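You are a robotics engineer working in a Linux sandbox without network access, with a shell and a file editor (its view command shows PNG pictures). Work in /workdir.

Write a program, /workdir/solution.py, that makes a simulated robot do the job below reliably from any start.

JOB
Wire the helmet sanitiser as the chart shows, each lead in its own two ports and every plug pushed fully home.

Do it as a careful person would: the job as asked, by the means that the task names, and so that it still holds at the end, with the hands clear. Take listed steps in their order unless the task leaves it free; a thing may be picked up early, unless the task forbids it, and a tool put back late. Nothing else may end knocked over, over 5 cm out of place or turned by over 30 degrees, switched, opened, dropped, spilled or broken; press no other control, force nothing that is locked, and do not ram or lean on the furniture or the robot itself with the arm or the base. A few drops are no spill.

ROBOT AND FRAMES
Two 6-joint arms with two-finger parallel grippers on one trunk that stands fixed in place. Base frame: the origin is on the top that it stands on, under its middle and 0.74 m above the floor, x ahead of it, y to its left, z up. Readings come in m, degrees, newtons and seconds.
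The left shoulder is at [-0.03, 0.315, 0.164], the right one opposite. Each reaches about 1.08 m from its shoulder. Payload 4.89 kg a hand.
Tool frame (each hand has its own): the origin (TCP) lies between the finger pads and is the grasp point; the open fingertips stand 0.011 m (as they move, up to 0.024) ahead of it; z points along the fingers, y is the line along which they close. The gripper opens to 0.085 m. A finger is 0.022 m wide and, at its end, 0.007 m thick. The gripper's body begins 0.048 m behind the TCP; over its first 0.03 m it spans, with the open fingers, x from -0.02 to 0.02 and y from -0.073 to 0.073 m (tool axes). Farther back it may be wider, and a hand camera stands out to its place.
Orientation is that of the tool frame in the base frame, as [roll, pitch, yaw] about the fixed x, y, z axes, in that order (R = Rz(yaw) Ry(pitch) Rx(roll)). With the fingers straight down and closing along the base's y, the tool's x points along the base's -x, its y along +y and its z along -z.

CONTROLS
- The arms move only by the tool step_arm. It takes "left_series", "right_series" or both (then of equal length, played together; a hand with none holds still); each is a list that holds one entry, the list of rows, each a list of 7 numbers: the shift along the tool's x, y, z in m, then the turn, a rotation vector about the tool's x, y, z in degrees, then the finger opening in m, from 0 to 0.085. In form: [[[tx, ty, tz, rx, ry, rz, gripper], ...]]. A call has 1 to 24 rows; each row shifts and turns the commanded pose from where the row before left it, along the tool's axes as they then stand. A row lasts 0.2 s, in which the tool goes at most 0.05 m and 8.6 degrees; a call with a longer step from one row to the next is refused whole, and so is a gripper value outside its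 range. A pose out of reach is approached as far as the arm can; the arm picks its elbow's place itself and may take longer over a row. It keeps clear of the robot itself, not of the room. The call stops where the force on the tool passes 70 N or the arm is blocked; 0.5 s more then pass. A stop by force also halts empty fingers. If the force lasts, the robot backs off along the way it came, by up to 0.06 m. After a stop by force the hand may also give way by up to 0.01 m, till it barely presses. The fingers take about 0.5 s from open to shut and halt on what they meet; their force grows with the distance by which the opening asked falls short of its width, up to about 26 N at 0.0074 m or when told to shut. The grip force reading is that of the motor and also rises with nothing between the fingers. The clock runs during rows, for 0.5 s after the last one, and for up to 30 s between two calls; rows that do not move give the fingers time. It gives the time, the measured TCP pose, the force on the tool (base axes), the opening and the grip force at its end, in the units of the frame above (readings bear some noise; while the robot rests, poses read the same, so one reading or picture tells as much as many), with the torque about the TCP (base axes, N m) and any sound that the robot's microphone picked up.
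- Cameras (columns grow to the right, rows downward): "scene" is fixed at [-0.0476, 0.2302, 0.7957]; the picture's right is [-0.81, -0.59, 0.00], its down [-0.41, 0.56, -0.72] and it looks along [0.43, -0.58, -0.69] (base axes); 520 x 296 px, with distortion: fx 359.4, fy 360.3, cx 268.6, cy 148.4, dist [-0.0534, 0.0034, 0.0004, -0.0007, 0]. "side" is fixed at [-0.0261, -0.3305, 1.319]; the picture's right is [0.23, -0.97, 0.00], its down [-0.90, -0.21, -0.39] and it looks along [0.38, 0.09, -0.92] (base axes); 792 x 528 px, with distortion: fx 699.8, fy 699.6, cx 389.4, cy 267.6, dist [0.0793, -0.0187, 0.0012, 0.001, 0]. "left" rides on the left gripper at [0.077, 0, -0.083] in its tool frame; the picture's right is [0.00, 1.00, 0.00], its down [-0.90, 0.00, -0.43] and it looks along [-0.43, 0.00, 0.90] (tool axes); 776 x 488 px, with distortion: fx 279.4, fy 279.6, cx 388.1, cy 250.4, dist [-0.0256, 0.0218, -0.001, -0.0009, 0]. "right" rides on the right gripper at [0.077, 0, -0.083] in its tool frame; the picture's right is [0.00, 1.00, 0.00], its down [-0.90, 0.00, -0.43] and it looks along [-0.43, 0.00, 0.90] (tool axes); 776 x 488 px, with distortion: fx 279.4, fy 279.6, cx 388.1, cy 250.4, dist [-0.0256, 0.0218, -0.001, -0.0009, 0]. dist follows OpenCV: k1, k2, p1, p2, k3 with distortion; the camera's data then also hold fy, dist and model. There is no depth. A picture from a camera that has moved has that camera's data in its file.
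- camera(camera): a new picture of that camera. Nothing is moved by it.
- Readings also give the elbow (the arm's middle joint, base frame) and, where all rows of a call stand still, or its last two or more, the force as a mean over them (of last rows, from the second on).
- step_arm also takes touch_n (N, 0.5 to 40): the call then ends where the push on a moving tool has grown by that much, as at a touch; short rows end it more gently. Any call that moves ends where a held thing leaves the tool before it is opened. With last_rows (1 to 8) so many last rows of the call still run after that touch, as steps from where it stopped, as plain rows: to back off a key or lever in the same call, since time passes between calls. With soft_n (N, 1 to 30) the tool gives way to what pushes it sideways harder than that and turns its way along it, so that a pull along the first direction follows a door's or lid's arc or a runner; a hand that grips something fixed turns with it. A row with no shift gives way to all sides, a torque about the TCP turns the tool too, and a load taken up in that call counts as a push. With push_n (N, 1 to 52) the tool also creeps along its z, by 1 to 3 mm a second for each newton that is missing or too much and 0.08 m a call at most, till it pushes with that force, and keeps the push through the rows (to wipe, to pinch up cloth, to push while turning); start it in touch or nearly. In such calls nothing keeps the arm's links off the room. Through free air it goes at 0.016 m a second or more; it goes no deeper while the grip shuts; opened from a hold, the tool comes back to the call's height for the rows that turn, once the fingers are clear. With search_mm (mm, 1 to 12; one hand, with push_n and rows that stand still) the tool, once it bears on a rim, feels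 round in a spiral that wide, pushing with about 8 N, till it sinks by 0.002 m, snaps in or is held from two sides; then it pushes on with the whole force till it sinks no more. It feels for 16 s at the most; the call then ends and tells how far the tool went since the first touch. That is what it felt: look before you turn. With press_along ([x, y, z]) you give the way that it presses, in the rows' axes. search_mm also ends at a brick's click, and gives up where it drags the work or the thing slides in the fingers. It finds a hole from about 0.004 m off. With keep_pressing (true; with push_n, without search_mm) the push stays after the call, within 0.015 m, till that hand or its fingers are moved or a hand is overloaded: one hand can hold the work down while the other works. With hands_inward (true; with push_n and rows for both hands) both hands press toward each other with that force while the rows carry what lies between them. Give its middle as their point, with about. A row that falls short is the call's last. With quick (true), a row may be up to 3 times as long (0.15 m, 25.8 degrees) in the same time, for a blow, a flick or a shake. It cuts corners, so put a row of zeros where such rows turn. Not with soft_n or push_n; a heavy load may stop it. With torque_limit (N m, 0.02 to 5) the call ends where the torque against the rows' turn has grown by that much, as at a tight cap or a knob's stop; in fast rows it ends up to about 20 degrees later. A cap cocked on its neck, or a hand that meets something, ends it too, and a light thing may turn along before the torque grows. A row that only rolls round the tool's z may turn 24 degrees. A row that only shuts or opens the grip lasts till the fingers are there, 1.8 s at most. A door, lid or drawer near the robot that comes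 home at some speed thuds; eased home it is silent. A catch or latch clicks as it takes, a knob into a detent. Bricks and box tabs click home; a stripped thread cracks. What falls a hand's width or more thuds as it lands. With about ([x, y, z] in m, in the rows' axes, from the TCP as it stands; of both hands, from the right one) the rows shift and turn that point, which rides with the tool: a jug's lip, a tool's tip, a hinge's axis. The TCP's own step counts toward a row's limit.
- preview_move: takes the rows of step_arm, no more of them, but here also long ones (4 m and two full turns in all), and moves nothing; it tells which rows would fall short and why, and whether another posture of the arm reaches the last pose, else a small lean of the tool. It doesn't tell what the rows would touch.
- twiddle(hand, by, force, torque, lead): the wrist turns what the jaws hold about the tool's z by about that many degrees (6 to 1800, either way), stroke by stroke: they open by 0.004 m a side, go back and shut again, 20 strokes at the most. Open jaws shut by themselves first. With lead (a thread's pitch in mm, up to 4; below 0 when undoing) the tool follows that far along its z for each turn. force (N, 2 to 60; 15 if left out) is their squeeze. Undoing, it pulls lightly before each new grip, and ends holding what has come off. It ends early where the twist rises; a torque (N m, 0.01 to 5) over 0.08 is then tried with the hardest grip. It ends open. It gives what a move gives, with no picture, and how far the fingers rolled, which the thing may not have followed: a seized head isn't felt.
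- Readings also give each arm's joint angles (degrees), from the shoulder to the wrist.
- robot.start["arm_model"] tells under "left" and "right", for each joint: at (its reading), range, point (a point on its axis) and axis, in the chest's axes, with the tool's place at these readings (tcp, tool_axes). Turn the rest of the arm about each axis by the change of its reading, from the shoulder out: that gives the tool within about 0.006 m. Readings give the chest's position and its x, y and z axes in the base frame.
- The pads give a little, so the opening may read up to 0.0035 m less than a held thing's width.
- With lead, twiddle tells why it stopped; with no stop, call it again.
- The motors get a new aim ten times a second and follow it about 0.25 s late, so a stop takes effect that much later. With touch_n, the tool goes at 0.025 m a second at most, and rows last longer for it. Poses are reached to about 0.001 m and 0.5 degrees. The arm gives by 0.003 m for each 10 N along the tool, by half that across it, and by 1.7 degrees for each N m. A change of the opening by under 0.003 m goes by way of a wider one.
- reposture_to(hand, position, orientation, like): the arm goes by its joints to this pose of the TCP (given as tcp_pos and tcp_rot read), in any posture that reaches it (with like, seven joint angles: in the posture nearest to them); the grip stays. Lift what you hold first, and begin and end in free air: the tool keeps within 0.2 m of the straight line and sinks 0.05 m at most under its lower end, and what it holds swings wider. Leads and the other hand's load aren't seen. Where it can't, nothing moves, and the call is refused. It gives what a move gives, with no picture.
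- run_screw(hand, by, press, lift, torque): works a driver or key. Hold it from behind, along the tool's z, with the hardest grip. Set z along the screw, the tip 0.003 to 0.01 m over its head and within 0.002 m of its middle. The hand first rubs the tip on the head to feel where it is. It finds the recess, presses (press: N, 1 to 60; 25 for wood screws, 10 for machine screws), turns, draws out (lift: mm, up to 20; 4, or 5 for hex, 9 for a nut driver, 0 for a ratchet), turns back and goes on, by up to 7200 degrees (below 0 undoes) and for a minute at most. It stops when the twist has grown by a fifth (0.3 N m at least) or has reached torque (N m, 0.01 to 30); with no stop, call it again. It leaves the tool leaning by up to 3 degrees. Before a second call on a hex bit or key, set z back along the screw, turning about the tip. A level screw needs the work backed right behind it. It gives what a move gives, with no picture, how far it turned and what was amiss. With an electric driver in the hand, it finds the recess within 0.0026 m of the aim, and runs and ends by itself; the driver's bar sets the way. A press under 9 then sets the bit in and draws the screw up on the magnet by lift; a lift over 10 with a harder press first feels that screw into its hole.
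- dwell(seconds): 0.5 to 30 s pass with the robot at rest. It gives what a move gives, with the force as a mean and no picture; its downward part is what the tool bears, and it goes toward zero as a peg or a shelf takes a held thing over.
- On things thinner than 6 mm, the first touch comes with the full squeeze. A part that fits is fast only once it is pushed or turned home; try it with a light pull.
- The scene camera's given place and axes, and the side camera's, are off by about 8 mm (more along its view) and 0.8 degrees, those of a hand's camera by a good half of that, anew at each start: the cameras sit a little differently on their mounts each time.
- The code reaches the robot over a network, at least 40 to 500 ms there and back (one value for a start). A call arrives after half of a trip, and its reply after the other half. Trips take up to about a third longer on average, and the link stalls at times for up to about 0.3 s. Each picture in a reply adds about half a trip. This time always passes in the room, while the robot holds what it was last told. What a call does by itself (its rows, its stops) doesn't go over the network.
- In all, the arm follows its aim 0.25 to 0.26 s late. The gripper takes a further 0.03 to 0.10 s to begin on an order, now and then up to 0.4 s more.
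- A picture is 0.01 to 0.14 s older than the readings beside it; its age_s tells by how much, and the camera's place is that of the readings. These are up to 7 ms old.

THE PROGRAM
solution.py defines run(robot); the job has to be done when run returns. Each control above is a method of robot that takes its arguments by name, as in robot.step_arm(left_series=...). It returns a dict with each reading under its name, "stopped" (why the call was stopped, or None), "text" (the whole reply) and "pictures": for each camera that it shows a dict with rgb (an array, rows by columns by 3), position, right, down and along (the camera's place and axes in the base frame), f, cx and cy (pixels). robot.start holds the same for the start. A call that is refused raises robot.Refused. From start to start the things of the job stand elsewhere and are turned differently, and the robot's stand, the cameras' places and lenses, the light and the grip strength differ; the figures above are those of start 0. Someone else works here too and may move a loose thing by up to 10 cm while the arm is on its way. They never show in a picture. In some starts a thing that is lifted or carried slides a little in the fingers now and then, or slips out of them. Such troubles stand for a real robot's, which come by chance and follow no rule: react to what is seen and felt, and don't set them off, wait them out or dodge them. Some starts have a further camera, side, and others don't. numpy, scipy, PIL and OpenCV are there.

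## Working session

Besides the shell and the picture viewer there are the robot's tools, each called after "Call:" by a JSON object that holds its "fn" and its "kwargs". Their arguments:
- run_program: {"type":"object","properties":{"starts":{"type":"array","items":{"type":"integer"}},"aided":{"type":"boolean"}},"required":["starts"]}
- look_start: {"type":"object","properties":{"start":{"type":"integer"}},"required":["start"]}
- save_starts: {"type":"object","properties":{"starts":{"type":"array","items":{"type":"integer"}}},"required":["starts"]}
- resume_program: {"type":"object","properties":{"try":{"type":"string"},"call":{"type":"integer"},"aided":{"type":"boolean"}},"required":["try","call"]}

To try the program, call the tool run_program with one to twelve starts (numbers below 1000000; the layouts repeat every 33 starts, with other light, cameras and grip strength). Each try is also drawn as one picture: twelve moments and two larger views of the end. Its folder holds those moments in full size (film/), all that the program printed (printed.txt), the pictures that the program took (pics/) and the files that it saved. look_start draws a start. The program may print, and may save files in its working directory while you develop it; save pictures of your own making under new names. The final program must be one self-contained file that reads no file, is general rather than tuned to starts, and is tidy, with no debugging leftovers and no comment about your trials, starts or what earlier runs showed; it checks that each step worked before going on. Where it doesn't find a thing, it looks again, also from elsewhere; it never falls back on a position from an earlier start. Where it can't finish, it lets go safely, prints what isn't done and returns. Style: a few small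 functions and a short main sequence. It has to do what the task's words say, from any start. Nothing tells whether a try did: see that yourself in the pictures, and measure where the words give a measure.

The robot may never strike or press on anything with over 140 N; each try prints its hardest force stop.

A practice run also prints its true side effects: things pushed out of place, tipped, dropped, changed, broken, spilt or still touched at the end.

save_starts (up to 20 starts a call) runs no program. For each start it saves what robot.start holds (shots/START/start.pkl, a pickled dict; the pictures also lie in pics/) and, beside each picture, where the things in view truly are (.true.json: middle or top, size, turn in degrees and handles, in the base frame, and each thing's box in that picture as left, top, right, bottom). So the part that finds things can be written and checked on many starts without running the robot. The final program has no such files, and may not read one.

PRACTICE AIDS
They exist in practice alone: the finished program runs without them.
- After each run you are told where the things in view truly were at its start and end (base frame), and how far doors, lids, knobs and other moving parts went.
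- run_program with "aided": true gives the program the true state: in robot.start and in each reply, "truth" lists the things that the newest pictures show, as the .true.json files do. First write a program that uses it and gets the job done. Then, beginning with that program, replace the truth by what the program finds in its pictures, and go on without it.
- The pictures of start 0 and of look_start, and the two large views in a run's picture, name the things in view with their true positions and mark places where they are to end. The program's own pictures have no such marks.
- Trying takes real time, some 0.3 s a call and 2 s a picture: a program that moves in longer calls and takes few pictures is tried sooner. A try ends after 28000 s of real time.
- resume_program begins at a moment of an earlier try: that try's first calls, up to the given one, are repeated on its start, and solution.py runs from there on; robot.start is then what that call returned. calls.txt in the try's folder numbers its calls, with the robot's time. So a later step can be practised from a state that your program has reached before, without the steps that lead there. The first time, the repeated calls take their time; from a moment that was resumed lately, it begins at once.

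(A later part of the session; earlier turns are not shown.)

```bash
cd /workdir && ls && wc -l src/* && cat src/f_main.py
```

```text
ba0.py
base0.py
base1.py
build.sh
col0.py
crop.py
lay.py
lib.py
mont.py
pics
rep.py
runs
shots
show.py
solution.py
src
src_v1
start0
t1.py
t2.py
t3.py
t4.py
t5.py
t6.py
t7.py
v
   93 src/a_head.py
   45 src/b_view.py
  109 src/c_hand.py
   76 src/d_ports.py
  111 src/e_plugs.py
  387 src/f_main.py
   30 src/x_collect.py
   18 src/y_exp.py
   82 src/z_debug.py
  951 total
# ---------------------------------------------------------------- getting to know the bench

# Each arm's way from over the work to where it is clear of the other arm.
OVER_WORK = pointing((0.33, -0.12, 0.28))
WAYS_OUT = {
    "left": [pointing((0.33, 0.3, 0.3))],
    "right": [pointing((x, y, 0.32), yaw=yaw) for x, y, yaw in (
        (0.36, -0.42, 0), (0.42, -0.55, -20), (0.28, -0.73, -38), (0.06, -0.8, -55),
        (-0.16, -0.74, -72))]}
# Tilt, yaw and roll of the looks at a port, in the order in which they are tried.
WIDE = [(30, 0, 20), (30, -35, 0), (5, 0, -15), (30, 35, 0), (20, 0, 0), (15, 20, 15)]
NEAR = [(12, 0, 0), (25, -20, -20), (5, 0, -10), (10, -25, -30), (15, 15, 15), (0, 0, -20)]


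class Bench:
    """The two hands, of which one works at a time, and the places of the ports."""

    def __init__(self, robot):
        self.hand, self.idle = Hand(robot, "right"), Hand(robot, "left")
        self.ports, self.sightings = {}, []
        self.home, self.tries = set(), Counter()

    @property
    def front(self):
        return min(port[0] for port in self.ports.values())

    def get_ready(self):
        for hand, way in ((self.idle, WAYS_OUT["left"]), (self.hand, WAYS_OUT["right"][:1])):
            hand.move(pointing((way[0][0, 3], hand.pose[1, 3], 0.32)), way[-1])

    def change_hands(self):
        self.hand.move(OVER_WORK, *WAYS_OUT[self.hand.name])
        self.hand, self.idle = self.idle, self.hand
        self.hand.move(*WAYS_OUT[self.hand.name][::-1], OVER_WORK)


def find_boxes(hand):
    """Rough places of all ports, from the teal ozone box and the purple lamp box."""
    places = [pointing((x, y, 0.26), tilt) for x, y, tilt in (
        (0.31, -0.11, 14), (0.34, -0.21, 12), (0.3, -0.03, 18), (0.38, -0.3, 10), (0.3, 0.05, 20))]
    for view in hand.views_from(places):
        ozone, lamp = box_front(view, "teal"), box_front(view, "purple")
        if ozone is not None and lamp is not None and abs(ozone[0] - lamp[0]) < 0.03:
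            timer, pitch = (ozone + lamp) / 2, np.array([0, TIMER_PITCH, 0])
            return {"OZONE": ozone, "1": timer + pitch, "2": timer, "3": timer - pitch,
                    "UV LAMP": lamp, "FAN": lamp - (0, BOX_WIDTH + 0.05, 0)}
    raise Setback("the boxes are not to be seen")


def facing(port, tilt, yaw, roll, distance):
    """A tool pose that points at the port from a distance and is clear of its box."""
    place = pointing(port, tilt, yaw, roll) @ pose((0, 0, -distance))
    place[0, 3] = min(place[0, 3], port[0] - 0.05)
    return place


def survey(bench):
    """Measures the ports that the working hand can see, and with them its camera's mounting."""
    for names, angles, distance, wanted in (
            (["1", "2", "3"], WIDE, 0.105, 4), (["OZONE"], NEAR, 0.07, 1),
            (["UV LAMP"], NEAR, 0.07, 1), (["FAN"], NEAR, 0.07, 2)):
        middle = names[len(names) // 2]
        places = (facing(bench.ports[middle], *angle, distance) for angle in angles)
        for view in bench.hand.views_from(places):
            holes = find_holes(view, [bench.ports[name] for name in names])
            bench.sightings += [(name, view, hole) for name, hole in zip(names, holes)]
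            wanted -= len(holes) > 0
            if not wanted:
                break
        if bench.sightings:
            misses = adjust(bench.ports, [bench.hand.mount, bench.idle.mount], bench.sightings)
            bench.sightings = [seen for seen, miss in zip(bench.sightings, misses) if miss < 2]


def find_ports(bench):
    bench.get_ready()
    bench.ports = find_boxes(bench.hand)
    survey(bench)
    for _ in range(3):
        bench.change_hands()
        survey(bench)
        names = [name for name, _, _ in bench.sightings]
        own = sum(view.mount is bench.hand.mount for _, view, _ in bench.sightings)
        if min(map(names.count, bench.ports)) >= 2 and min(own, len(names) - own) >= 9:
            return
    raise Setback("the ports could not be measured")


def stereo_views(bench):
    """Yields pairs of pictures from side by side: of the whole work, then from elsewhere."""
    x, y = bench.front - 0.07, (bench.ports["OZONE"][1] + bench.ports["FAN"][1]) / 2
    for dx, dy, z, tilt in ((0, 0, 0.26, -4), (0, 0.16, 0.2, 0), (0.02, -0.12, 0.2, 0),
                            (-0.07, 0, 0.26, -15), (-0.05, 0.05, 0.2, 15)):
        places = [pointing((x + dx, y + dy + side, z), tilt) for side in (-0.07, 0.07)]
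        views = list(bench.hand.views_from(places))
        if len(views) == 2:
            yield views


def take_stock(bench):
    """The loose plugs, by the port that each is to go in, and pictures of the whole work."""
    space = grid(np.arange(0.08, bench.front + 0.05, 0.002),
                 np.arange(bench.ports["FAN"][1] - 0.16, bench.ports["OZONE"][1] + 0.18, 0.002),
                 np.arange(BODY_HALF, 0.06, 0.01))
    filled, found, overview = set(), {colour: [] for colour in WIRING}, None
    for views in stereo_views(bench):
        overview = overview or views
        filled |= {name for name in set(LEAD_OF) - filled
                   if plug_at(views, LEAD_OF[name], bench.ports[name]) is not None}
        for colour, plugs in found.items():
            known = plugs + [pose(bench.ports[name]) for name in filled & set(WIRING[colour])]
            plugs += islice(find_loose(views, colour, space, known), max(0, 2 - len(known)))
        if len(filled) + sum(map(len, found.values())) >= len(LEAD_OF):
            break
    bench.home &= filled
    loose = {}
    for colour, plugs in found.items():
        pairings = [list(zip(names, plugs)) for names in permutations(set(WIRING[colour]) - filled)]
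        loose.update(min(pairings, key=lambda pairs: sum(
            apart(plug, pose(bench.ports[name])) ** 2 for name, plug in pairs)))
    return loose, overview


# ---------------------------------------------------------------- handling a plug

# Outer corners of the half-shut gripper and its camera, in the tool frame.
GRIPPER = np.vstack([grid(xs, (-y, y), z).reshape(-1, 3) for xs, y, z in (
    ((-0.011, 0.011), 0.022, 0.024), ((-0.0195, 0.0195), 0.045, -0.025),
    ((-0.02, 0.02), 0.065, -0.06), ((-0.038, 0.1), 0.03, -0.075))])


def grasp_with(tilt):
    """The tool's pose in the frame of a plug that it holds, fingertips just off the table."""
    angle = np.radians(abs(tilt))
    depth = FINGER_REACH * np.cos(angle) + FINGER_HALF * np.sin(angle)
    return pointing((-0.0215, 0, depth + 0.0015 - BODY_HALF), tilt)


def level(plug):
    """The plug's pose made level, about the place where it is gripped."""
    return pose(behind(plug, 0.019), yaw=heading(plug)) @ pose((0.019, 0, 0))


def lifted(bench, plug):
    """The plug's pose when it is raised over the plugs in the ports, and clear of the boxes."""
    plug = level(plug)
    return shifted(plug, (min(0.0, bench.front - 0.028 - plug[0, 3]), 0, 0.065 - plug[2, 3]))


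def ready_to_carry(bench, plug, target):
    """Brings in a hand that can take the plug to the target; returns its grasp, or None."""
    stations = [lifted(bench, plug), level(plug), lifted(bench, target), target]
    for hand, tilt in product((bench.hand, bench.idle), (8, 0, -8, -16)):
        way = [station @ grasp_with(tilt) for station in stations]
        corners = np.vstack([transform(place, GRIPPER) for place in way])
        hits = (corners[:, 0] > bench.front) & (corners[:, 2] < BOX_HEIGHT + 0.004)
        if hand.spans(*way) and not hits.any():
            if hand is bench.idle:
                bench.change_hands()
            if hand.reaches(*way):
                return grasp_with(tilt)
    return None


def refit(hand, colour, plug, freedom):
    plug = fit_plug([hand.look()], colour, [plug], freedom)
    if plug is None:
        raise Setback(f"the {colour} plug is not where it was")
    return plug


def take_hold(bench, colour, plug, grasp):
    """Shuts the fingers on the plug; returns the grasp as it turned out."""
    hand, over = bench.hand, lifted(bench, plug) @ grasp
    hand.grip = AJAR
    hand.move(shifted(over, (0, 0, 0.05)), over)
    plug = refit(hand, colour, plug, ON_TABLE)
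    goal = level(plug) @ grasp
    hand.feel(shifted(goal, (0, 0, 0.02)), goal)
    if apart(hand.pose, goal) > 0.007:
        raise Setback(f"the fingers do not get down beside the {colour} plug")
    hand.set_grip(SHUT)
    if hand.opening > 2 * BODY_HALF + 0.001:  # a cable is caught too: grip above it
        hand.set_grip(AJAR)
        hand.move(shifted(goal, (0, 0, 0.004)))
        hand.set_grip(SHUT)
    if not hand.holds_plug():
        raise Setback(f"the fingers did not close on the {colour} plug")
    return relative(level(refit(hand, colour, plug, ON_TABLE)), hand.pose)


def carry(bench, colour, plug, target, grasp):
    """Brings the plug over the target; returns the grasp as it turned out."""
    grasp = take_hold(bench, colour, plug, grasp)
    held = bench.hand.aim @ np.linalg.inv(grasp)
    bench.hand.move(lifted(bench, held) @ grasp, stride=0.015)
    bench.hand.move(lifted(bench, target) @ grasp, stride=0.02)
    return grasp


def press(hand, grasp, **search):
    """Presses the held plug ahead, into its port; tells whether it snapped in."""
    hand.heard = ""
    barrel = transform(np.linalg.inv(grasp), (0.004, 0, 0))
    hand.step([hand.aim] * 11, push_n=18, press_along=hand.aim[0, :3].tolist(),
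              about=barrel.tolist(), **search)
    hand.aim = hand.pose
    return "snap" in hand.heard


def connect(bench, name, plug, port, grasp):
    hand, colour = bench.hand, LEAD_OF[name]
    grasp = carry(bench, colour, plug, port, grasp)
    hand.move(shifted(port, (-0.022, 0, 0)) @ grasp, stride=0.015)
    held = hand.pose @ np.linalg.inv(grasp)
    if not hand.holds_plug() or apart(refit(hand, colour, held, IN_FINGERS), held) > 0.003:
        raise Setback(f"the {colour} plug slid in the fingers")
    before = shifted(port, (-BARREL_LENGTH - 0.004, 0, 0)) @ grasp
    hand.move(before)
    hand.settle(before)
    if not press(hand, grasp, search_mm=6) and apart(hand.pose, port @ grasp) > 0.005:
        raise Setback(f"the {colour} plug did not go into port {name}")
    hand.release()
    make_sure(bench, name)


def set_aside(bench, name, plug, spot, grasp):
    grasp = carry(bench, LEAD_OF[name], plug, spot, grasp)
    bench.hand.feel(spot @ grasp)
    bench.hand.release()


def tow(bench, name, place, target, grasp):
    """Draws a plug that the fingers cannot get at into the open, by its cable."""
    hand = bench.hand
    hand.grip = AJAR
    hand.move(shifted(place, (0, 0, 0.11)) @ grasp, shifted(place, (0, 0, 0.05)) @ grasp)
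    hand.feel(shifted(place, (0, 0, -0.001)) @ grasp)
    hand.set_grip(SHUT)
    if not 0.0005 < hand.opening < 0.006:
        raise Setback(f"the fingers did not close on the {LEAD_OF[name]} cable")
    hand.feel(target @ grasp)
    hand.release()


def make_sure(bench, name):
    """Looks closely at the plug in a port, and presses it again unless it is fully home."""
    port, colour = bench.ports[name], LEAD_OF[name]
    bench.home.discard(name)
    for _ in range(3):
        views = bench.hand.views_from(facing(port, *angles, 0.06) for angles in NEAR)
        plugs = (plug_at([view], colour, port) for view in views)
        plug = next((plug for plug in plugs if plug is not None), None)
        if plug is not None and port[0] - plug[0, 3] < HOME_GAP:
            bench.home.add(name)
            return
        grasp = None if plug is None else ready_to_carry(bench, plug, pose(port))
        if grasp is None:
            break
        press(bench.hand, take_hold(bench, colour, plug, grasp), search_mm=2)
        bench.hand.release()
    raise Setback(f"the {colour} plug is not home in port {name}")


def let_go(hand):
    """Sets down what the hand may hold and lifts the hand clear."""
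    with suppress(Setback):
        if hand.grip == SHUT and hand.opening > 0.002 and hand.aim[2, 3] > 0.04:
            hand.move(shifted(hand.aim, (-0.02, 0, 0)), stride=0.01)
            hand.feel(shifted(hand.aim, (0, 0, FINGER_REACH + 0.003 - hand.aim[2, 3])))
    with suppress(Setback):
        hand.release()


# ---------------------------------------------------------------- choosing what to do next

Option = namedtuple("Option", "cost action name start target")


def clutter(views, name, plug):
    """How much other leads are in the way of fingers that come down on the plug."""
    heights = np.arange(0.002, 0.05, 0.004)
    room = grid(np.arange(-0.034, 0, 0.002), np.arange(-0.022, 0.023, 0.002), heights - BODY_HALF)
    points = transform(lying(*level(plug)[:2, 3], heading(plug)), room)
    others = presence(views, set(WIRING) - {LEAD_OF[name]}, points)
    return (others * np.interp(heights, (0.008, 0.018), (8, 25))).max(axis=2).mean()


def covering(loose, name, target):
    """How much each of the other loose plugs would be covered, with this one at the target."""
    plug, knee = loose[name], behind(target, 0.05)
    ends = [target[:3, 3], behind(plug, 0.12)]
    mate = loose.get(OTHER_END[name])
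    if mate is not None and apart(mate, target) > apart(mate, plug) + 0.05:
        ends.append(behind(mate, 0.1))
    cable = np.vstack([np.linspace(knee, end, 40) for end in ends])[:, :2]
    room = 0.045 if target[2, 3] > 2 * BODY_HALF else 0.03
    return {other: max(0, 1 - np.linalg.norm(cable - behind(place, 0.02)[:2], axis=1).min() / room)
            for other, place in loose.items() if other != name}


def bother(loose, name, target):
    """How much trouble it makes for the other loose plugs to take this one to the target."""
    plug, mate = loose[name], loose.get(OTHER_END[name])
    crossed = sum((place[1, 3] - plug[1, 3]) * (place[1, 3] - target[1, 3]) < 0
                  for place in loose.values())
    stretch = 0 if mate is None else max(0.0, apart(mate, target) - apart(mate, plug))
    return 5 * sum(covering(loose, name, target).values()) + 0.3 * crossed + 6 * stretch


def cable_places(views, name, plug):
    """Yields poses, like a plug's, for a grip on its cable where that lies on the table."""
    column = grid(np.arange(0, 0.008, 0.002), 0.0, np.arange(0.002, 0.05, 0.004) - BODY_HALF)

    def seen(place):
        return presence(views, [LEAD_OF[name]], transform(place, column)).mean(axis=0)

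    place = lying(*behind(plug, 0.04)[:2], heading(plug))
    for _ in range(14):
        onward = [place @ pose(yaw=bend) @ pose((-0.01, 0, 0))
                  for bend in sorted(range(-40, 41, 8), key=abs)]
        place = max(onward, key=lambda place: max(seen(place) * (1 - 12 * column[0, :, 2])))
        if seen(place)[0] > 0.6:
            yield place @ pose((0.019, 0, 0))


def options(bench, loose, views, name):
    """Yields what could be done with one loose plug."""
    ports = {other: pose(bench.ports[other]) for other in loose}
    plug, crowded = loose[name], clutter(views, name, loose[name])
    if plug[2, 3] == BODY_HALF:
        cost = crowded + bother(loose, name, ports[name]) + apart(plug, ports[name])
        yield Option(cost, connect, name, plug, ports[name])
    waiting = [other for other in loose if covering(loose, other, ports[other]).get(name, 1) > 0]
    across = np.arange(bench.ports["OZONE"][1], bench.ports["FAN"][1], -0.0155)
    for spot in (lying(bench.front - gap, y, 0) for gap in (0.028, 0.045, 0.07) for y in across):
        after = {**loose, name: spot}
        later = min(bother(after, other, ports[other]) for other in waiting)
        ways = 0.6 * apart(plug, spot) + apart(spot, ports[name])
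        cost = 0.6 + crowded + bother(loose, name, spot) + clutter(views, name, spot) + later + ways
        yield Option(cost, set_aside, name, plug, spot)
    for place in cable_places(views, name, plug):
        cost = 3 - min(crowded, 2) + 2 * clutter(views, name, place) + apart(plug, place)
        yield Option(cost, tow, name, place, place @ pose((-0.06, 0, 0.02)))


def do_next(bench, loose, views):
    """Carries out the least awkward option that a hand can manage."""
    choices = [option for name in loose for option in options(bench, loose, views, name)]
    choices.sort(key=lambda option: option.cost + 0.6 * bench.tries[option.action, option.name])
    for _, action, name, start, target in choices:
        grasp = ready_to_carry(bench, start, target)
        if grasp is not None:
            bench.tries[action, name] += 1
            return action(bench, name, start, target, grasp)
    raise Setback("no hand gets at the loose plugs")


# ---------------------------------------------------------------- the job

def wire_up(bench):
    for _ in range(24):
        try:
            loose, views = take_stock(bench)
            if loose:
                do_next(bench, loose, views)
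                continue
            for name in bench.ports:
                make_sure(bench, name)
            return
        except Setback as setback:
            print("Looking again:", setback)
            let_go(bench.hand)


def run(robot):
    bench = Bench(robot)
    try:
        find_ports(bench)
        wire_up(bench)
    except (Setback, robot.Refused) as trouble:
        print("Stopped:", trouble)
        let_go(bench.hand)
    with suppress(Setback):
        bench.hand.move(OVER_WORK)
    for name in set(LEAD_OF) - bench.home:
        print(f"Not done: the {LEAD_OF[name]} plug is not home in port {name}")
```

```bash
cd /workdir && cat src/a_head.py src/b_view.py src/c_hand.py
```

```text
"""Wires the helmet sanitiser: three leads, each from a timer port to a device's port.

Both hand cameras are calibrated on the ports. Then, plug by plug: look, pick up the one that
is least in the way, measure how it sits in the fingers, press it home and check it.
Lengths are in m and angles in degrees; a pose is a 4 x 4 matrix in the base frame.
"""
from collections import Counter, namedtuple
from contextlib import suppress
from itertools import islice, permutations, product

import cv2
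import numpy as np
from scipy.optimize import least_squares
from scipy.spatial.transform import Rotation

# The wiring chart: each lead's two ports.
WIRING = {"red": ("1", "FAN"), "blue": ("2", "UV LAMP"), "yellow": ("3", "OZONE")}
LEAD_OF = {port: colour for colour, ports in WIRING.items() for port in ports}
OTHER_END = {port: other for ports in WIRING.values() for port, other in permutations(ports)}
HUES = {"red": 1, "yellow": 52, "blue": 223, "teal": 185, "purple": 266}

PORT_HEIGHT, PORT_RADIUS, TIMER_PITCH = 0.040, 0.003, 0.055
BOX_DEPTH, BOX_WIDTH, BOX_HEIGHT = 0.08, 0.09, 0.095
# A plug's frame lies in the front face of its square body, with x along the barrel.
BODY_LENGTH, BODY_HALF, SLEEVE_LENGTH, BARREL_LENGTH = 0.028, 0.007, 0.012, 0.010
FINGER_REACH, FINGER_HALF = 0.0243, 0.011
OPEN, AJAR, SHUT = 0.085, 0.028, 0.0

# How far a plug may be from where it is expected: along its x, y, z and about them.
ON_TABLE = (0.01, 0.01, 0, 0, 0, 20)
ANYHOW = (0.01, 0.01, 0.01, 0, 20, 20)
IN_FINGERS = (0, 0.001, 0.003, 0, 6, 0)
IN_PORT = (0.005, 0.001, 0, 0, 0, 0)
GOOD_FIT = 0.18
HOME_GAP = 0.0012


class Setback(Exception):
    """A step did not work out; the job goes on from a new look."""


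# ---------------------------------------------------------------- geometry

def pose(place=(0, 0, 0), roll=0.0, pitch=0.0, yaw=0.0):
    matrix = np.eye(4)
    matrix[:3, :3] = Rotation.from_euler("xyz", [roll, pitch, yaw], degrees=True).as_matrix()
    matrix[:3, 3] = place
    return matrix


def shifted(frame, by):
    """The pose moved along the base's axes."""
    return pose(by) @ frame


def relative(frame, other):
    return np.linalg.inv(frame) @ other


def transform(frame, points):
    return np.asarray(points, float) @ frame[:3, :3].T + frame[:3, 3]


def apart(frame, other):
    return np.linalg.norm(frame[:3, 3] - other[:3, 3])


def heading(frame):
    return np.degrees(np.arctan2(frame[1, 0], frame[0, 0]))


def lying(x, y, yaw):
    return pose((x, y, BODY_HALF), yaw=yaw)


def behind(plug, distance):
    return transform(plug, (-distance, 0, 0))


def turn_of(frame):
    return Rotation.from_matrix(frame[:3, :3]).as_rotvec(degrees=True)


def grid(xs, ys, zs):
    """All points with these coordinates; a single number adds no dimension."""
    return np.stack(np.meshgrid(xs, ys, zs, indexing="ij"), axis=-1).squeeze()


def pointing(place, tilt=0.0, yaw=0.0, roll=0.0):
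    """A tool pose with the camera behind and the fingers down, tilted ahead by tilt."""
    return pose(place, roll=roll, yaw=yaw) @ pose(pitch=180 - tilt)


# ---------------------------------------------------------------- pictures

class View:
    """A white-balanced picture of a hand camera, with the place it was taken from."""

    def __init__(self, picture, given, mount):
        self.given, self.mount = given, mount
        self.focal = np.array([picture["f"], picture.get("fy", picture["f"])])
        self.centre = np.array([picture["cx"], picture["cy"]])
        self.lens = picture.get("dist", np.zeros(5))
        rgb = np.asarray(picture["rgb"], np.float32)
        high, low = rgb.max(axis=2), rgb.min(axis=2)
        plain = (high > 40) & (high < 245) & (low > 0.6 * high)
        self.rgb = rgb / np.median(rgb[plain] / high[plain, None], axis=0)
        self.grey = self.rgb.mean(axis=2)
        hsv = cv2.cvtColor(cv2.GaussianBlur(self.rgb, (0, 0), 0.6), cv2.COLOR_RGB2HSV)
        hue, saturation, value = cv2.split(hsv)
        vivid = np.clip((saturation * value / (value + 8) - 0.22) / 0.3, 0, 1)
        self.colours = {name: vivid * np.clip((19 - abs((hue - own + 180) % 360 - 180)) / 5, 0, 1)
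                        for name, own in HUES.items()}

    def project(self, points, mount=None):
        """Pixels of points in the base frame; what lies behind the camera lands far outside."""
        mount = self.mount if mount is None else mount
        local = transform(np.linalg.inv(self.given @ pose(mount[:3], *mount[3:])), points)
        depth = np.maximum(local[..., 2], 1e-6)
        x, y = np.clip(local[..., 0] / depth, -3, 3), np.clip(local[..., 1] / depth, -3, 3)
        k1, k2, p1, p2, k3 = self.lens
        r2 = x * x + y * y
        gain = 1 + r2 * (k1 + r2 * (k2 + r2 * k3)) + 2 * (p1 * y + p2 * x)
        bent = np.stack([x * gain + p2 * r2, y * gain + p1 * r2], axis=-1)
        return bent * self.focal + self.centre

    def sample(self, image, points):
        """The image's values at a grid of points in the base frame."""
        pixels = np.float32(self.project(points)).reshape(len(points), -1, 2)
        return cv2.remap(image, pixels, None, cv2.INTER_LINEAR).reshape(points.shape[:-1])


def presence(views, colours, points):
    """From 0 to 1: how surely all the views show a lead of those colours at each point."""
    return sum(np.min([view.sample(view.colours[colour], points) for view in views], axis=0)
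               for colour in colours)


# ---------------------------------------------------------------- moving a hand

def path(start, goals, stride, swing):
    """Poses in even steps along straight lines from start through the goals."""
    steps = [start]
    for goal in goals:
        start = steps[-1]
        way = relative(start, goal)
        turn = turn_of(way)
        count = 1 + int(max(apart(start, goal) / stride, np.linalg.norm(turn) / swing))
        for share in np.arange(1, count + 1) / count:
            part = pose(share * way[:3, 3])
            part[:3, :3] = Rotation.from_rotvec(share * turn, degrees=True).as_matrix()
            steps.append(start @ part)
    return steps


class Hand:
    """One arm: keeps track of its commanded pose, its readings and its camera's mounting."""

    def __init__(self, robot, name):
        self.robot, self.name = robot, name
        self.foot = np.array(robot.start["arm_model"][name]["point"][0][:2])
        self.mount = np.zeros(6)
        self.grip = OPEN
        self.heard = ""
        self.read(robot.start)
        self.aim = self.pose
        picture = robot.start["pictures"][name]
        axes = np.column_stack([picture["right"], picture["down"], picture["along"]])
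        angles = Rotation.from_matrix(axes).as_euler("xyz", degrees=True)
        self.camera = relative(self.pose, pose(picture["position"], *angles))

    def read(self, reply):
        self.pose = pose(reply[self.name + "_tcp_pos"], *reply[self.name + "_tcp_rot"])
        self.opening = reply[self.name + "_opening"]
        self.heard += str(reply.get("heard", ""))

    def series(self, steps):
        rows = [np.r_[way[:3, 3], turn_of(way), self.grip].round(7).tolist()
                for way in map(relative, steps, steps[1:])]
        return {self.name + "_series": [rows]}

    def step(self, steps, **options):
        """Follows a path of up to 24 steps; returns why it ended early, or None."""
        reply = self.robot.step_arm(**self.series(steps), **options)
        self.read(reply)
        trouble = reply["stopped"] or next((key for key in reply if "out of reach" in key), None)
        self.aim = self.pose if trouble else steps[-1]
        return trouble

    def move(self, *goals, stride=0.04, **options):
        steps = path(self.aim, goals + goals[-1:], stride, 8.0)
        for first in range(0, len(steps) - 1, 24):
            trouble = self.step(steps[first:first + 25], **options)
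            if trouble:
                raise Setback(trouble)

    def spans(self, *goals):
        """Whether the goals leave the arm some play and its wrist clear of both arms' feet."""
        wrists = np.array([transform(goal, (0, 0, -0.242))[:2] for goal in goals])
        own, other = (np.linalg.norm(wrists - self.foot * (1, side), axis=1) for side in (1, -1))
        return own.min() > 0.25 and own.max() < 0.905 and other.min() > 0.165

    def reaches(self, *goals):
        finest_first = (path(self.aim, goals, 0.015 * n, 4.0 * n) for n in range(1, 45))
        steps = next(steps for steps in finest_first if len(steps) <= 25)
        return not any("fall short" in key for key in self.robot.preview_move(**self.series(steps)))

        self.grip = opening
        self.step([self.aim] * 3)

    def release(self):
        """Opens the fingers a little and lifts them over the plugs in the ports."""
        self.set_grip(AJAR)
        self.move(shifted(self.aim, (-0.003, 0, max(0.0, 0.09 - self.aim[2, 3]))), stride=0.02)

    def feel(self, *goals):
        """Goes gently through the goals, or stops just over what it touches on the way."""
        try:
            self.move(*goals, stride=0.005, touch_n=5)
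        except Setback:
            self.move(shifted(self.pose, (0, 0, 0.001)))

    def settle(self, goal):
        """Takes up the joints' play by small corrections."""
        for _ in range(3):
            miss = goal[:3, 3] - self.pose[:3, 3]
            if np.abs(miss).max() < 0.001:
                return
            self.move(shifted(self.aim, np.clip(0.7 * miss, -0.003, 0.003)))

    def holds_plug(self):
        return abs(self.opening - 2 * BODY_HALF) < 0.002

    def look(self):
        picture = self.robot.camera(camera=self.name)["pictures"][self.name]
        return View(picture, self.pose @ self.camera, self.mount)

    def views_from(self, places):
        """Pictures from those of the places that are in reach, taken as they are asked for."""
        for place in places:
            if self.spans(place) and self.reaches(place):
                with suppress(Setback):
                    self.move(place)
                yield self.look()
```

```bash
cd /workdir && cat src/d_ports.py src/e_plugs.py; cat src/z_debug.py; cat t7.py; cat build.sh
```

```text
# ---------------------------------------------------------------- the ports

def box_front(view, colour):
    """Roughly where the port of the box of that colour is; None unless all the box is seen."""
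    def extent(pixels):
        return np.r_[pixels.min(axis=0), pixels.max(axis=0)]

    mask = np.uint8(view.colours[colour] > 0.4)
    blobs = cv2.findContours(mask, cv2.RETR_EXTERNAL, cv2.CHAIN_APPROX_SIMPLE)[0]
    if not blobs:
        return None
    seen = extent(max(blobs, key=cv2.contourArea)[:, 0])
    box = grid((0, BOX_DEPTH), (-BOX_WIDTH / 2, BOX_WIDTH / 2), (0, BOX_HEIGHT)).reshape(-1, 3)
    fit = least_squares(lambda foot: extent(view.project(box + (*foot, 0))) - seen,
                        view.given[:2, 3] + (0.15, 0))
    return np.r_[fit.x, PORT_HEIGHT] if np.abs(fit.fun).max() < 8 else None


def hole_likeness(face, cell):
    """How much each spot of a face looks like a dark hole in a metal ring, from -1 to 1."""
    half = round(0.008 / cell)
    radius = np.hypot(*np.mgrid[-half:half + 1, -half:half + 1]) * cell
    hole, ring = radius < PORT_RADIUS, abs(radius - PORT_RADIUS - 0.0005) < 0.0005
    patterns = [cv2.GaussianBlur(np.float32(shine * ring - hole), (0, 0), 0.0005 / cell)
                for shine in (0.0, 1.0, 3.0, 10.0)]
    scores = [cv2.matchTemplate(face, pattern, cv2.TM_CCOEFF_NORMED) for pattern in patterns]
    return np.pad(np.max(scores, axis=0), half)


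def find_holes(view, guesses):
    """Pixels of one box's holes, from left to right, or [] unless all of them are seen."""
    cell = 0.0002
    x, y, z = np.mean(guesses, axis=0)
    reach = 0.04 + TIMER_PITCH * (len(guesses) - 1) / 2
    face = grid(x, y - np.arange(-reach, reach, cell), z + np.arange(-0.03, 0.03, cell))
    likeness = hole_likeness(view.sample(view.rgb[..., 2], face), cell)
    holes = []
    for _ in guesses:
        best = np.unravel_index(likeness.argmax(), likeness.shape)
        if likeness[best] < 0.72:
            return []
        near = np.linalg.norm(face - face[best], axis=2) < 0.01
        weights = np.clip(likeness[near] - 0.9 * likeness[best], 0, None)
        holes.append(np.average(face[near], axis=0, weights=weights))
        likeness[near] = 0
    holes.sort(key=lambda hole: -hole[1])
    if np.any(abs(np.diff(holes, axis=0) - (0, -TIMER_PITCH, 0)) > 0.008):
        return []
    return view.project(holes)


def adjust(ports, mounts, sightings):
    """Fits the ports and the cameras' mountings to the sightings; returns each one's miss."""
    names = list(ports)
    places = np.array([ports[name] for name in names])

    def unpack(values):
        return values[:places.size].reshape(-1, 3), values[places.size:].reshape(-1, 6)

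    def misses(values):
        points, tried = unpack(values)
        mount_of = {id(mount): new for mount, new in zip(mounts, tried)}
        pixels = [view.project(points[names.index(name)], mount_of[id(view.mount)]) - pixel
                  for name, view, pixel in sightings]
        return np.r_[np.ravel(pixels) / 0.15, (points[:, 2] - PORT_HEIGHT) / 0.0005,
                     np.ravel(points - places) / 0.05, np.ravel(tried / ([0.02] * 3 + [1.0] * 3))]

    fit = least_squares(misses, np.r_[places.ravel(), np.ravel(mounts)], loss="soft_l1",
                        f_scale=2.0, x_scale="jac", max_nfev=30)
    points, fitted = unpack(fit.x)
    ports.update(zip(names, points))
    for mount, new in zip(mounts, fitted):
        mount[:] = new
    return 0.15 * np.linalg.norm(fit.fun[:2 * len(sightings)].reshape(-1, 2), axis=1)


# ---------------------------------------------------------------- the plugs

def plug_parts():
    """Corner points of a plug's convex parts: rounded body, sleeve and the cable's first bit."""
    def ring(x, radius):
        return [(x, radius * np.cos(a), radius * np.sin(a)) for a in np.arange(12) * np.pi / 6]

    rounding, end = 0.003, -BODY_LENGTH - SLEEVE_LENGTH
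    core = np.array([BODY_LENGTH / 2, BODY_HALF, BODY_HALF]) - rounding
    ways = grid((0, 1), (0, 1), (0, 1)).reshape(-1, 3)[1:]
    corner = core + rounding * ways / np.linalg.norm(ways, axis=1, keepdims=True)
    body = (grid((-1, 1), (-1, 1), (-1, 1)).reshape(-1, 1, 3) * corner).reshape(-1, 3)
    return [body - (BODY_LENGTH / 2, 0, 0), ring(-BODY_LENGTH, 0.0052) + ring(end, 0.0026),
            ring(end, 0.002) + ring(end - 0.006, 0.002)]


PLUG_PARTS = plug_parts()


def outlines(view, plug):
    return [cv2.convexHull(np.float32(view.project(transform(plug, part))))[:, 0]
            for part in PLUG_PARTS]


def distance_outside(hulls, pixels):
    """How far each pixel lies outside the outlines; negative within them."""
    distances = []
    for hull in hulls:
        edges = np.roll(hull, -1, axis=0) - hull
        normals = edges[:, ::-1] * (1, -1) / (np.linalg.norm(edges, axis=1, keepdims=True) + 1e-9)
        distances.append((pixels @ normals.T - (hull * normals).sum(axis=1)).max(axis=1))
    return np.min(distances, axis=0)


def mismatch(view, colour, near):
    """A function that compares a plug's outline with the picture, around the plug pose near."""
    hulls = outlines(view, near)[:2]
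    margin = 2 + 0.12 * np.sqrt(cv2.contourArea(hulls[0]))
    corners = np.vstack(hulls)
    low = np.clip(corners.min(axis=0) - margin, 0, view.grey.shape[::-1]).astype(int)
    high = np.clip(corners.max(axis=0) + margin + 1, 0, view.grey.shape[::-1]).astype(int)
    pixels = np.mgrid[low[0]:high[0], low[1]:high[1]].reshape(2, -1).T
    hidden = sum(view.colours[other][pixels[:, 1], pixels[:, 0]] for other in set(WIRING) - {colour})
    pixels = pixels[(distance_outside(hulls, pixels) < margin) & (hidden < 0.2)]
    seen = view.colours[colour][pixels[:, 1], pixels[:, 0]]
    if seen.sum() < 20:
        return lambda plug: np.ones(1)

    def compare(plug):
        drawn = 0.5 - 0.5 * np.tanh(distance_outside(outlines(view, plug), pixels) / 0.8)
        return (drawn - seen) / np.sqrt(seen.sum())

    return compare


def misfit(views, colour, plug):
    """The wrongly coloured area as a share of the plug's; near 0 where the plug truly is."""
    return np.mean([np.sum(mismatch(view, colour, plug)(plug) ** 2) for view in views])


def fit_plug(views, colour, guesses, freedom):
    """The best guess at a plug's pose, moved to match the pictures; None if it does not."""
    plug = min(guesses, key=lambda guess: misfit(views, colour, guess))
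    free = np.flatnonzero(freedom)

    def moved(values):
        change = np.zeros(6)
        change[free] = (values - 10) * np.take(freedom, free)
        return plug @ pose(change[:3], *change[3:])

    def misses(values, comparisons):
        return np.hstack([0.01 * (values - 10)] + [each(moved(values)) for each in comparisons])

    values = np.full(len(free), 10.0)  # not around 0, as the solver's steps are relative
    for _ in range(3):
        comparisons = [mismatch(view, colour, moved(values)) for view in views]
        values = least_squares(misses, values, args=(comparisons,), diff_step=3e-4, ftol=1e-3,
                               max_nfev=12).x
    return moved(values) if misfit(views, colour, moved(values)) < GOOD_FIT else None


def plug_at(views, colour, port):
    """The pose of the plug of that colour in the port, home or not; None if there is none."""
    plug = fit_plug(views, colour, [pose(port - (gap, 0, 0)) for gap in (0, 0.004, 0.008)], IN_PORT)
    if plug is not None and np.all(abs(plug[:2, 3] - port[:2]) < (0.012, 0.003)):
        return plug
    return None


def find_loose(views, colour, space, known):
    """Yields the plugs of one colour in a grid of points, other than the known ones."""
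    bulk = cv2.GaussianBlur(presence(views, [colour], space), (0, 0), 2.5)
    middles = [behind(plug, 0.016) for plug in known]
    for _ in range(4):
        for middle in middles:
            bulk[np.linalg.norm((space - middle) * (1, 1, 0.5), axis=-1) < 0.02] = 0
        if bulk.max() < 0.45:
            return
        middles = [space[np.unravel_index(bulk.argmax(), bulk.shape)]]
        for pitches in ((0,), (-20, 30, 60)):
            guesses = [pose((*middles[0][:2], z), 0, pitch, yaw) @ pose((0.015, 0, 0))
                       for z in {BODY_HALF, middles[0][2]} for pitch in pitches
                       for yaw in range(0, 360, 20)]
            plug = fit_plug(views, colour, guesses, ANYHOW)
            if plug is not None:
                middles.append(behind(plug, 0.016))
                is_flat = behind(plug, 0.015)[2] < 0.0095 and abs(plug[2, 0]) < 0.12
                yield lying(*plug[:2, 3], heading(plug)) if is_flat else plug
                break




# ---- debug wrapper
import pickle as _pk, time as _tm, sys as _sys
np.set_printoptions(precision=1,suppress=True,linewidth=200)
_S=[None]
def _fp(T):
    return '(%.1f,%.1f,%.1f|%.1f,%.1f,%.1f)'%(*T[:3,3]*1000,*Rotation.from_matrix(T[:3,:3]).as_euler('xyz',degrees=True))
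class _Spy:
    def __init__(s,robot):
        s._r=robot;s.start=robot.start;s.Refused=robot.Refused;s.n=0;s.log=[];s.f=open('trace.txt','w');s.last=robot.start;s.fits=[];s.states=[]
    def _who(s):
        f=_sys._getframe(2);o=[]
        while f and f.f_code.co_name!='run':
            if f.f_code.co_name not in('step','stay','<genexpr>','<listcomp>','_w','look','_look','<lambda>'):o.append(f.f_code.co_name)
            f=f.f_back
        return '<'.join(o[:3])
    def w(s,*a):print(s.n,*a,file=s.f,flush=True)
    def step_arm(s,**k):
        r=s._r.step_arm(**k);s.n+=1;s.last=r;h='left' if 'left_series' in k else 'right'
        s.w(s._who(),h[0],len(k[h+'_series'][0]),{a:b for a,b in k.items() if 'series' not in a and a!='press_along'} or '',r['clock'],np.array(r[h+'_tcp_pos'])*1000,r[h+'_tcp_rot'],'f',r[h+'_force'],'o',r[h+'_opening'],r[h+'_finger_force'],(r['stopped'] or '')[:110],{a:b for a,b in r.items() if not a.startswith(('left_','right_','chest','stopped')) and 'allow' not in a and a not in('text','pictures','truth','clock')} or '')
        return r
    def preview_move(s,**k):
        r=s._r.preview_move(**k);s.n+=1;s.w(s._who(),list(k)[0][0],r['text'][:110]);return r
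    def camera(s,camera):
        r=s._r.camera(camera=camera);s.n+=1
        T=[t for t in r.get('truth',[]) if 'plug' in t['name']]
        s.log.append(dict(n=s.n,who=s._who(),hand=camera,pic={k:v for k,v in r['pictures'][camera].items() if k!='rgb'},truth=T,o=s.last.get(camera+'_opening')))
        s.w(s._who(),'PIC',len(s.log)-1,' '.join('%s(%.0f,%.0f,%.0f;%.0f,%.0f)'%(t['name'][0],*np.array(t['centre'])*1000,t.get('yaw',0)-90,t.get('tilt',0)-90) for t in T))
        return r
    def __getattr__(s,a):
        def call(**k):
            r=getattr(s._r,a)(**k);s.n+=1;s.w(a,k,r['stopped']);return r
        return call
_hl=Hand.look
def _look(self):
    v=_hl(self);_S[0].log[-1].update(given=v.given,mount=v.mount,tcp=self.pose);return v
Hand.look=_look
def _wrap(name,fmt):
    f=globals().get(name)
    if f is None:return
    def _w(*a,**k):
        r=f(*a,**k);t=fmt(r,*a,**k)
        if t:_S[0].w('  #',name,t)
        return r
    globals()[name]=_w
def _ff(r,views,colour,guesses,freedom):
    who=_sys._getframe(2).f_code.co_name
    if r is None and who=='plug_at' and len(views)==2:return
    plug=guesses[0];err=misfit(views,colour,plug if r is None else r)
    _S[0].fits.append(dict(i=len(_S[0].log)-1,who=who,colour=colour,guess=plug,freedom=freedom,fit=r,err=err,nv=len(views)))
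    if r is None:return '%s %s NONE %.3f'%(who,colour,err)
    return '%s%d %s %s %s err %.3f'%(who,len(views),colour,_fp(r),'' if who=='find_loose' else 'd'+_fp(relative(plug,r)),err)
_wrap('fit_plug',_ff)
_opt=options
def options(*a):
    o=list(_opt(*a));b={}
    for x in sorted(o,key=lambda x:-x.cost):b[x.action.__name__]=x
    _S[0].w('  # options',a[3],' '.join('%s %.2f (%.0f,%.0f)'%(k,x.cost,*x.target[:2,3]*1000) for k,x in sorted(b.items())),'clutter %.2f'%clutter(a[2],a[3],a[1][a[3]]))
    return o
def _act(name):
    f=globals()[name]
    def _w(bench,n,start,target,grasp):
        _S[0].w('  # ACT',name,n,bench.hand.name,_fp(start),_fp(target));return f(bench,n,start,target,grasp)
    _w.__name__=name;globals()[name]=_w
for _n in('connect','set_aside','tow'):_act(_n)
_ts=take_stock
def take_stock(bench):
    _S[0].states.append(dict(n=_S[0].n,i=len(_S[0].log),ports=bench.ports,hand=bench.hand.name,hands={h.name:dict(mount=h.mount,camera=h.camera,aim=h.aim,grip=h.grip,foot=h.foot) for h in(bench.hand,bench.idle)}))
    return _ts(bench)
_wrap('find_holes',lambda r,*a:'%d'%len(r))
_wrap('box_front',lambda r,v,c:'%s %s'%(c,None if r is None else r*1000))
_wrap('adjust',lambda r,p,m,s:' '.join(str(x*1000) for x in p.values())+' res %.2f %.2f '%(r.mean(),r.max())+str(np.r_[m[0][:3]*1000,m[0][3:]]))
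_run=run
def run(robot):
    global print
    spy=_S[0]=_Spy(robot);import builtins
    def print(*a,**k):
        builtins.print(*a,**k)
        if 'file' not in k:builtins.print('##',*a,file=spy.f,flush=True)
    try:_run(spy)
    finally:_pk.dump(dict(log=spy.log,fits=spy.fits,states=spy.states),open('log.pkl','wb'))
from lib import *
# planner dry run on the true layouts (no clutter)
import lib
lib.clutter=lambda *a:0.0
lib.cable_places=lambda *a:[]
class B:pass
for l in os.popen('python3 lay.py').read().split('\n')[:33]:
    s=int(l[:2]);face=float(l[4:7])/1000;oz=float(l[10:14])/1000
    oz={11:.135,15:-.015,20:.135,32:.135,13:.035,28:.035,16:.085,17:.135,30:.135}.get(s,oz)
    P=[lying(int(x)/1000,int(y)/1000,int(a))@pose((.015,0,0)) for x,y,a in re.findall(r'\( *(-?\d+), *(-?\d+), *(-?\d+)\)',l)]
    b=B();b.front=face;b.ports={n:np.array([face,oz-d,.04]) for n,d in zip(('OZONE','1','2','3','UV LAMP','FAN'),(0,.125,.18,.235,.36,.5))}
    loose=dict(zip(('2','UV LAMP','1','FAN','OZONE','3'),P));o=[];tr=Counter();t0=time.time()
    while loose and len(o)<12:
        x=min((x for n in loose for x in options(b,loose,None,n)),key=lambda x:x.cost+.6*tr[x.action,x.name]);tr[x.action,x.name]+=1
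        if x.action is connect:del loose[x.name];o.append('%s %.1f'%(x.name[0],x.cost))
        else:loose[x.name]=x.target;o.append('a%s(%.0f,%.0f) %.1f'%(x.name[0],(face-x.target[0,3])*1000,(oz-x.target[1,3])*1000,x.cost))
    print(s,' | '.join(o),'%.0fs'%(time.time()-t0))
cd /workdir
cat src/a_head.py src/b_view.py src/c_hand.py src/d_ports.py src/e_plugs.py src/f_main.py "$@" > solution.py
python3 -c "import solution" && wc -l solution.py
```

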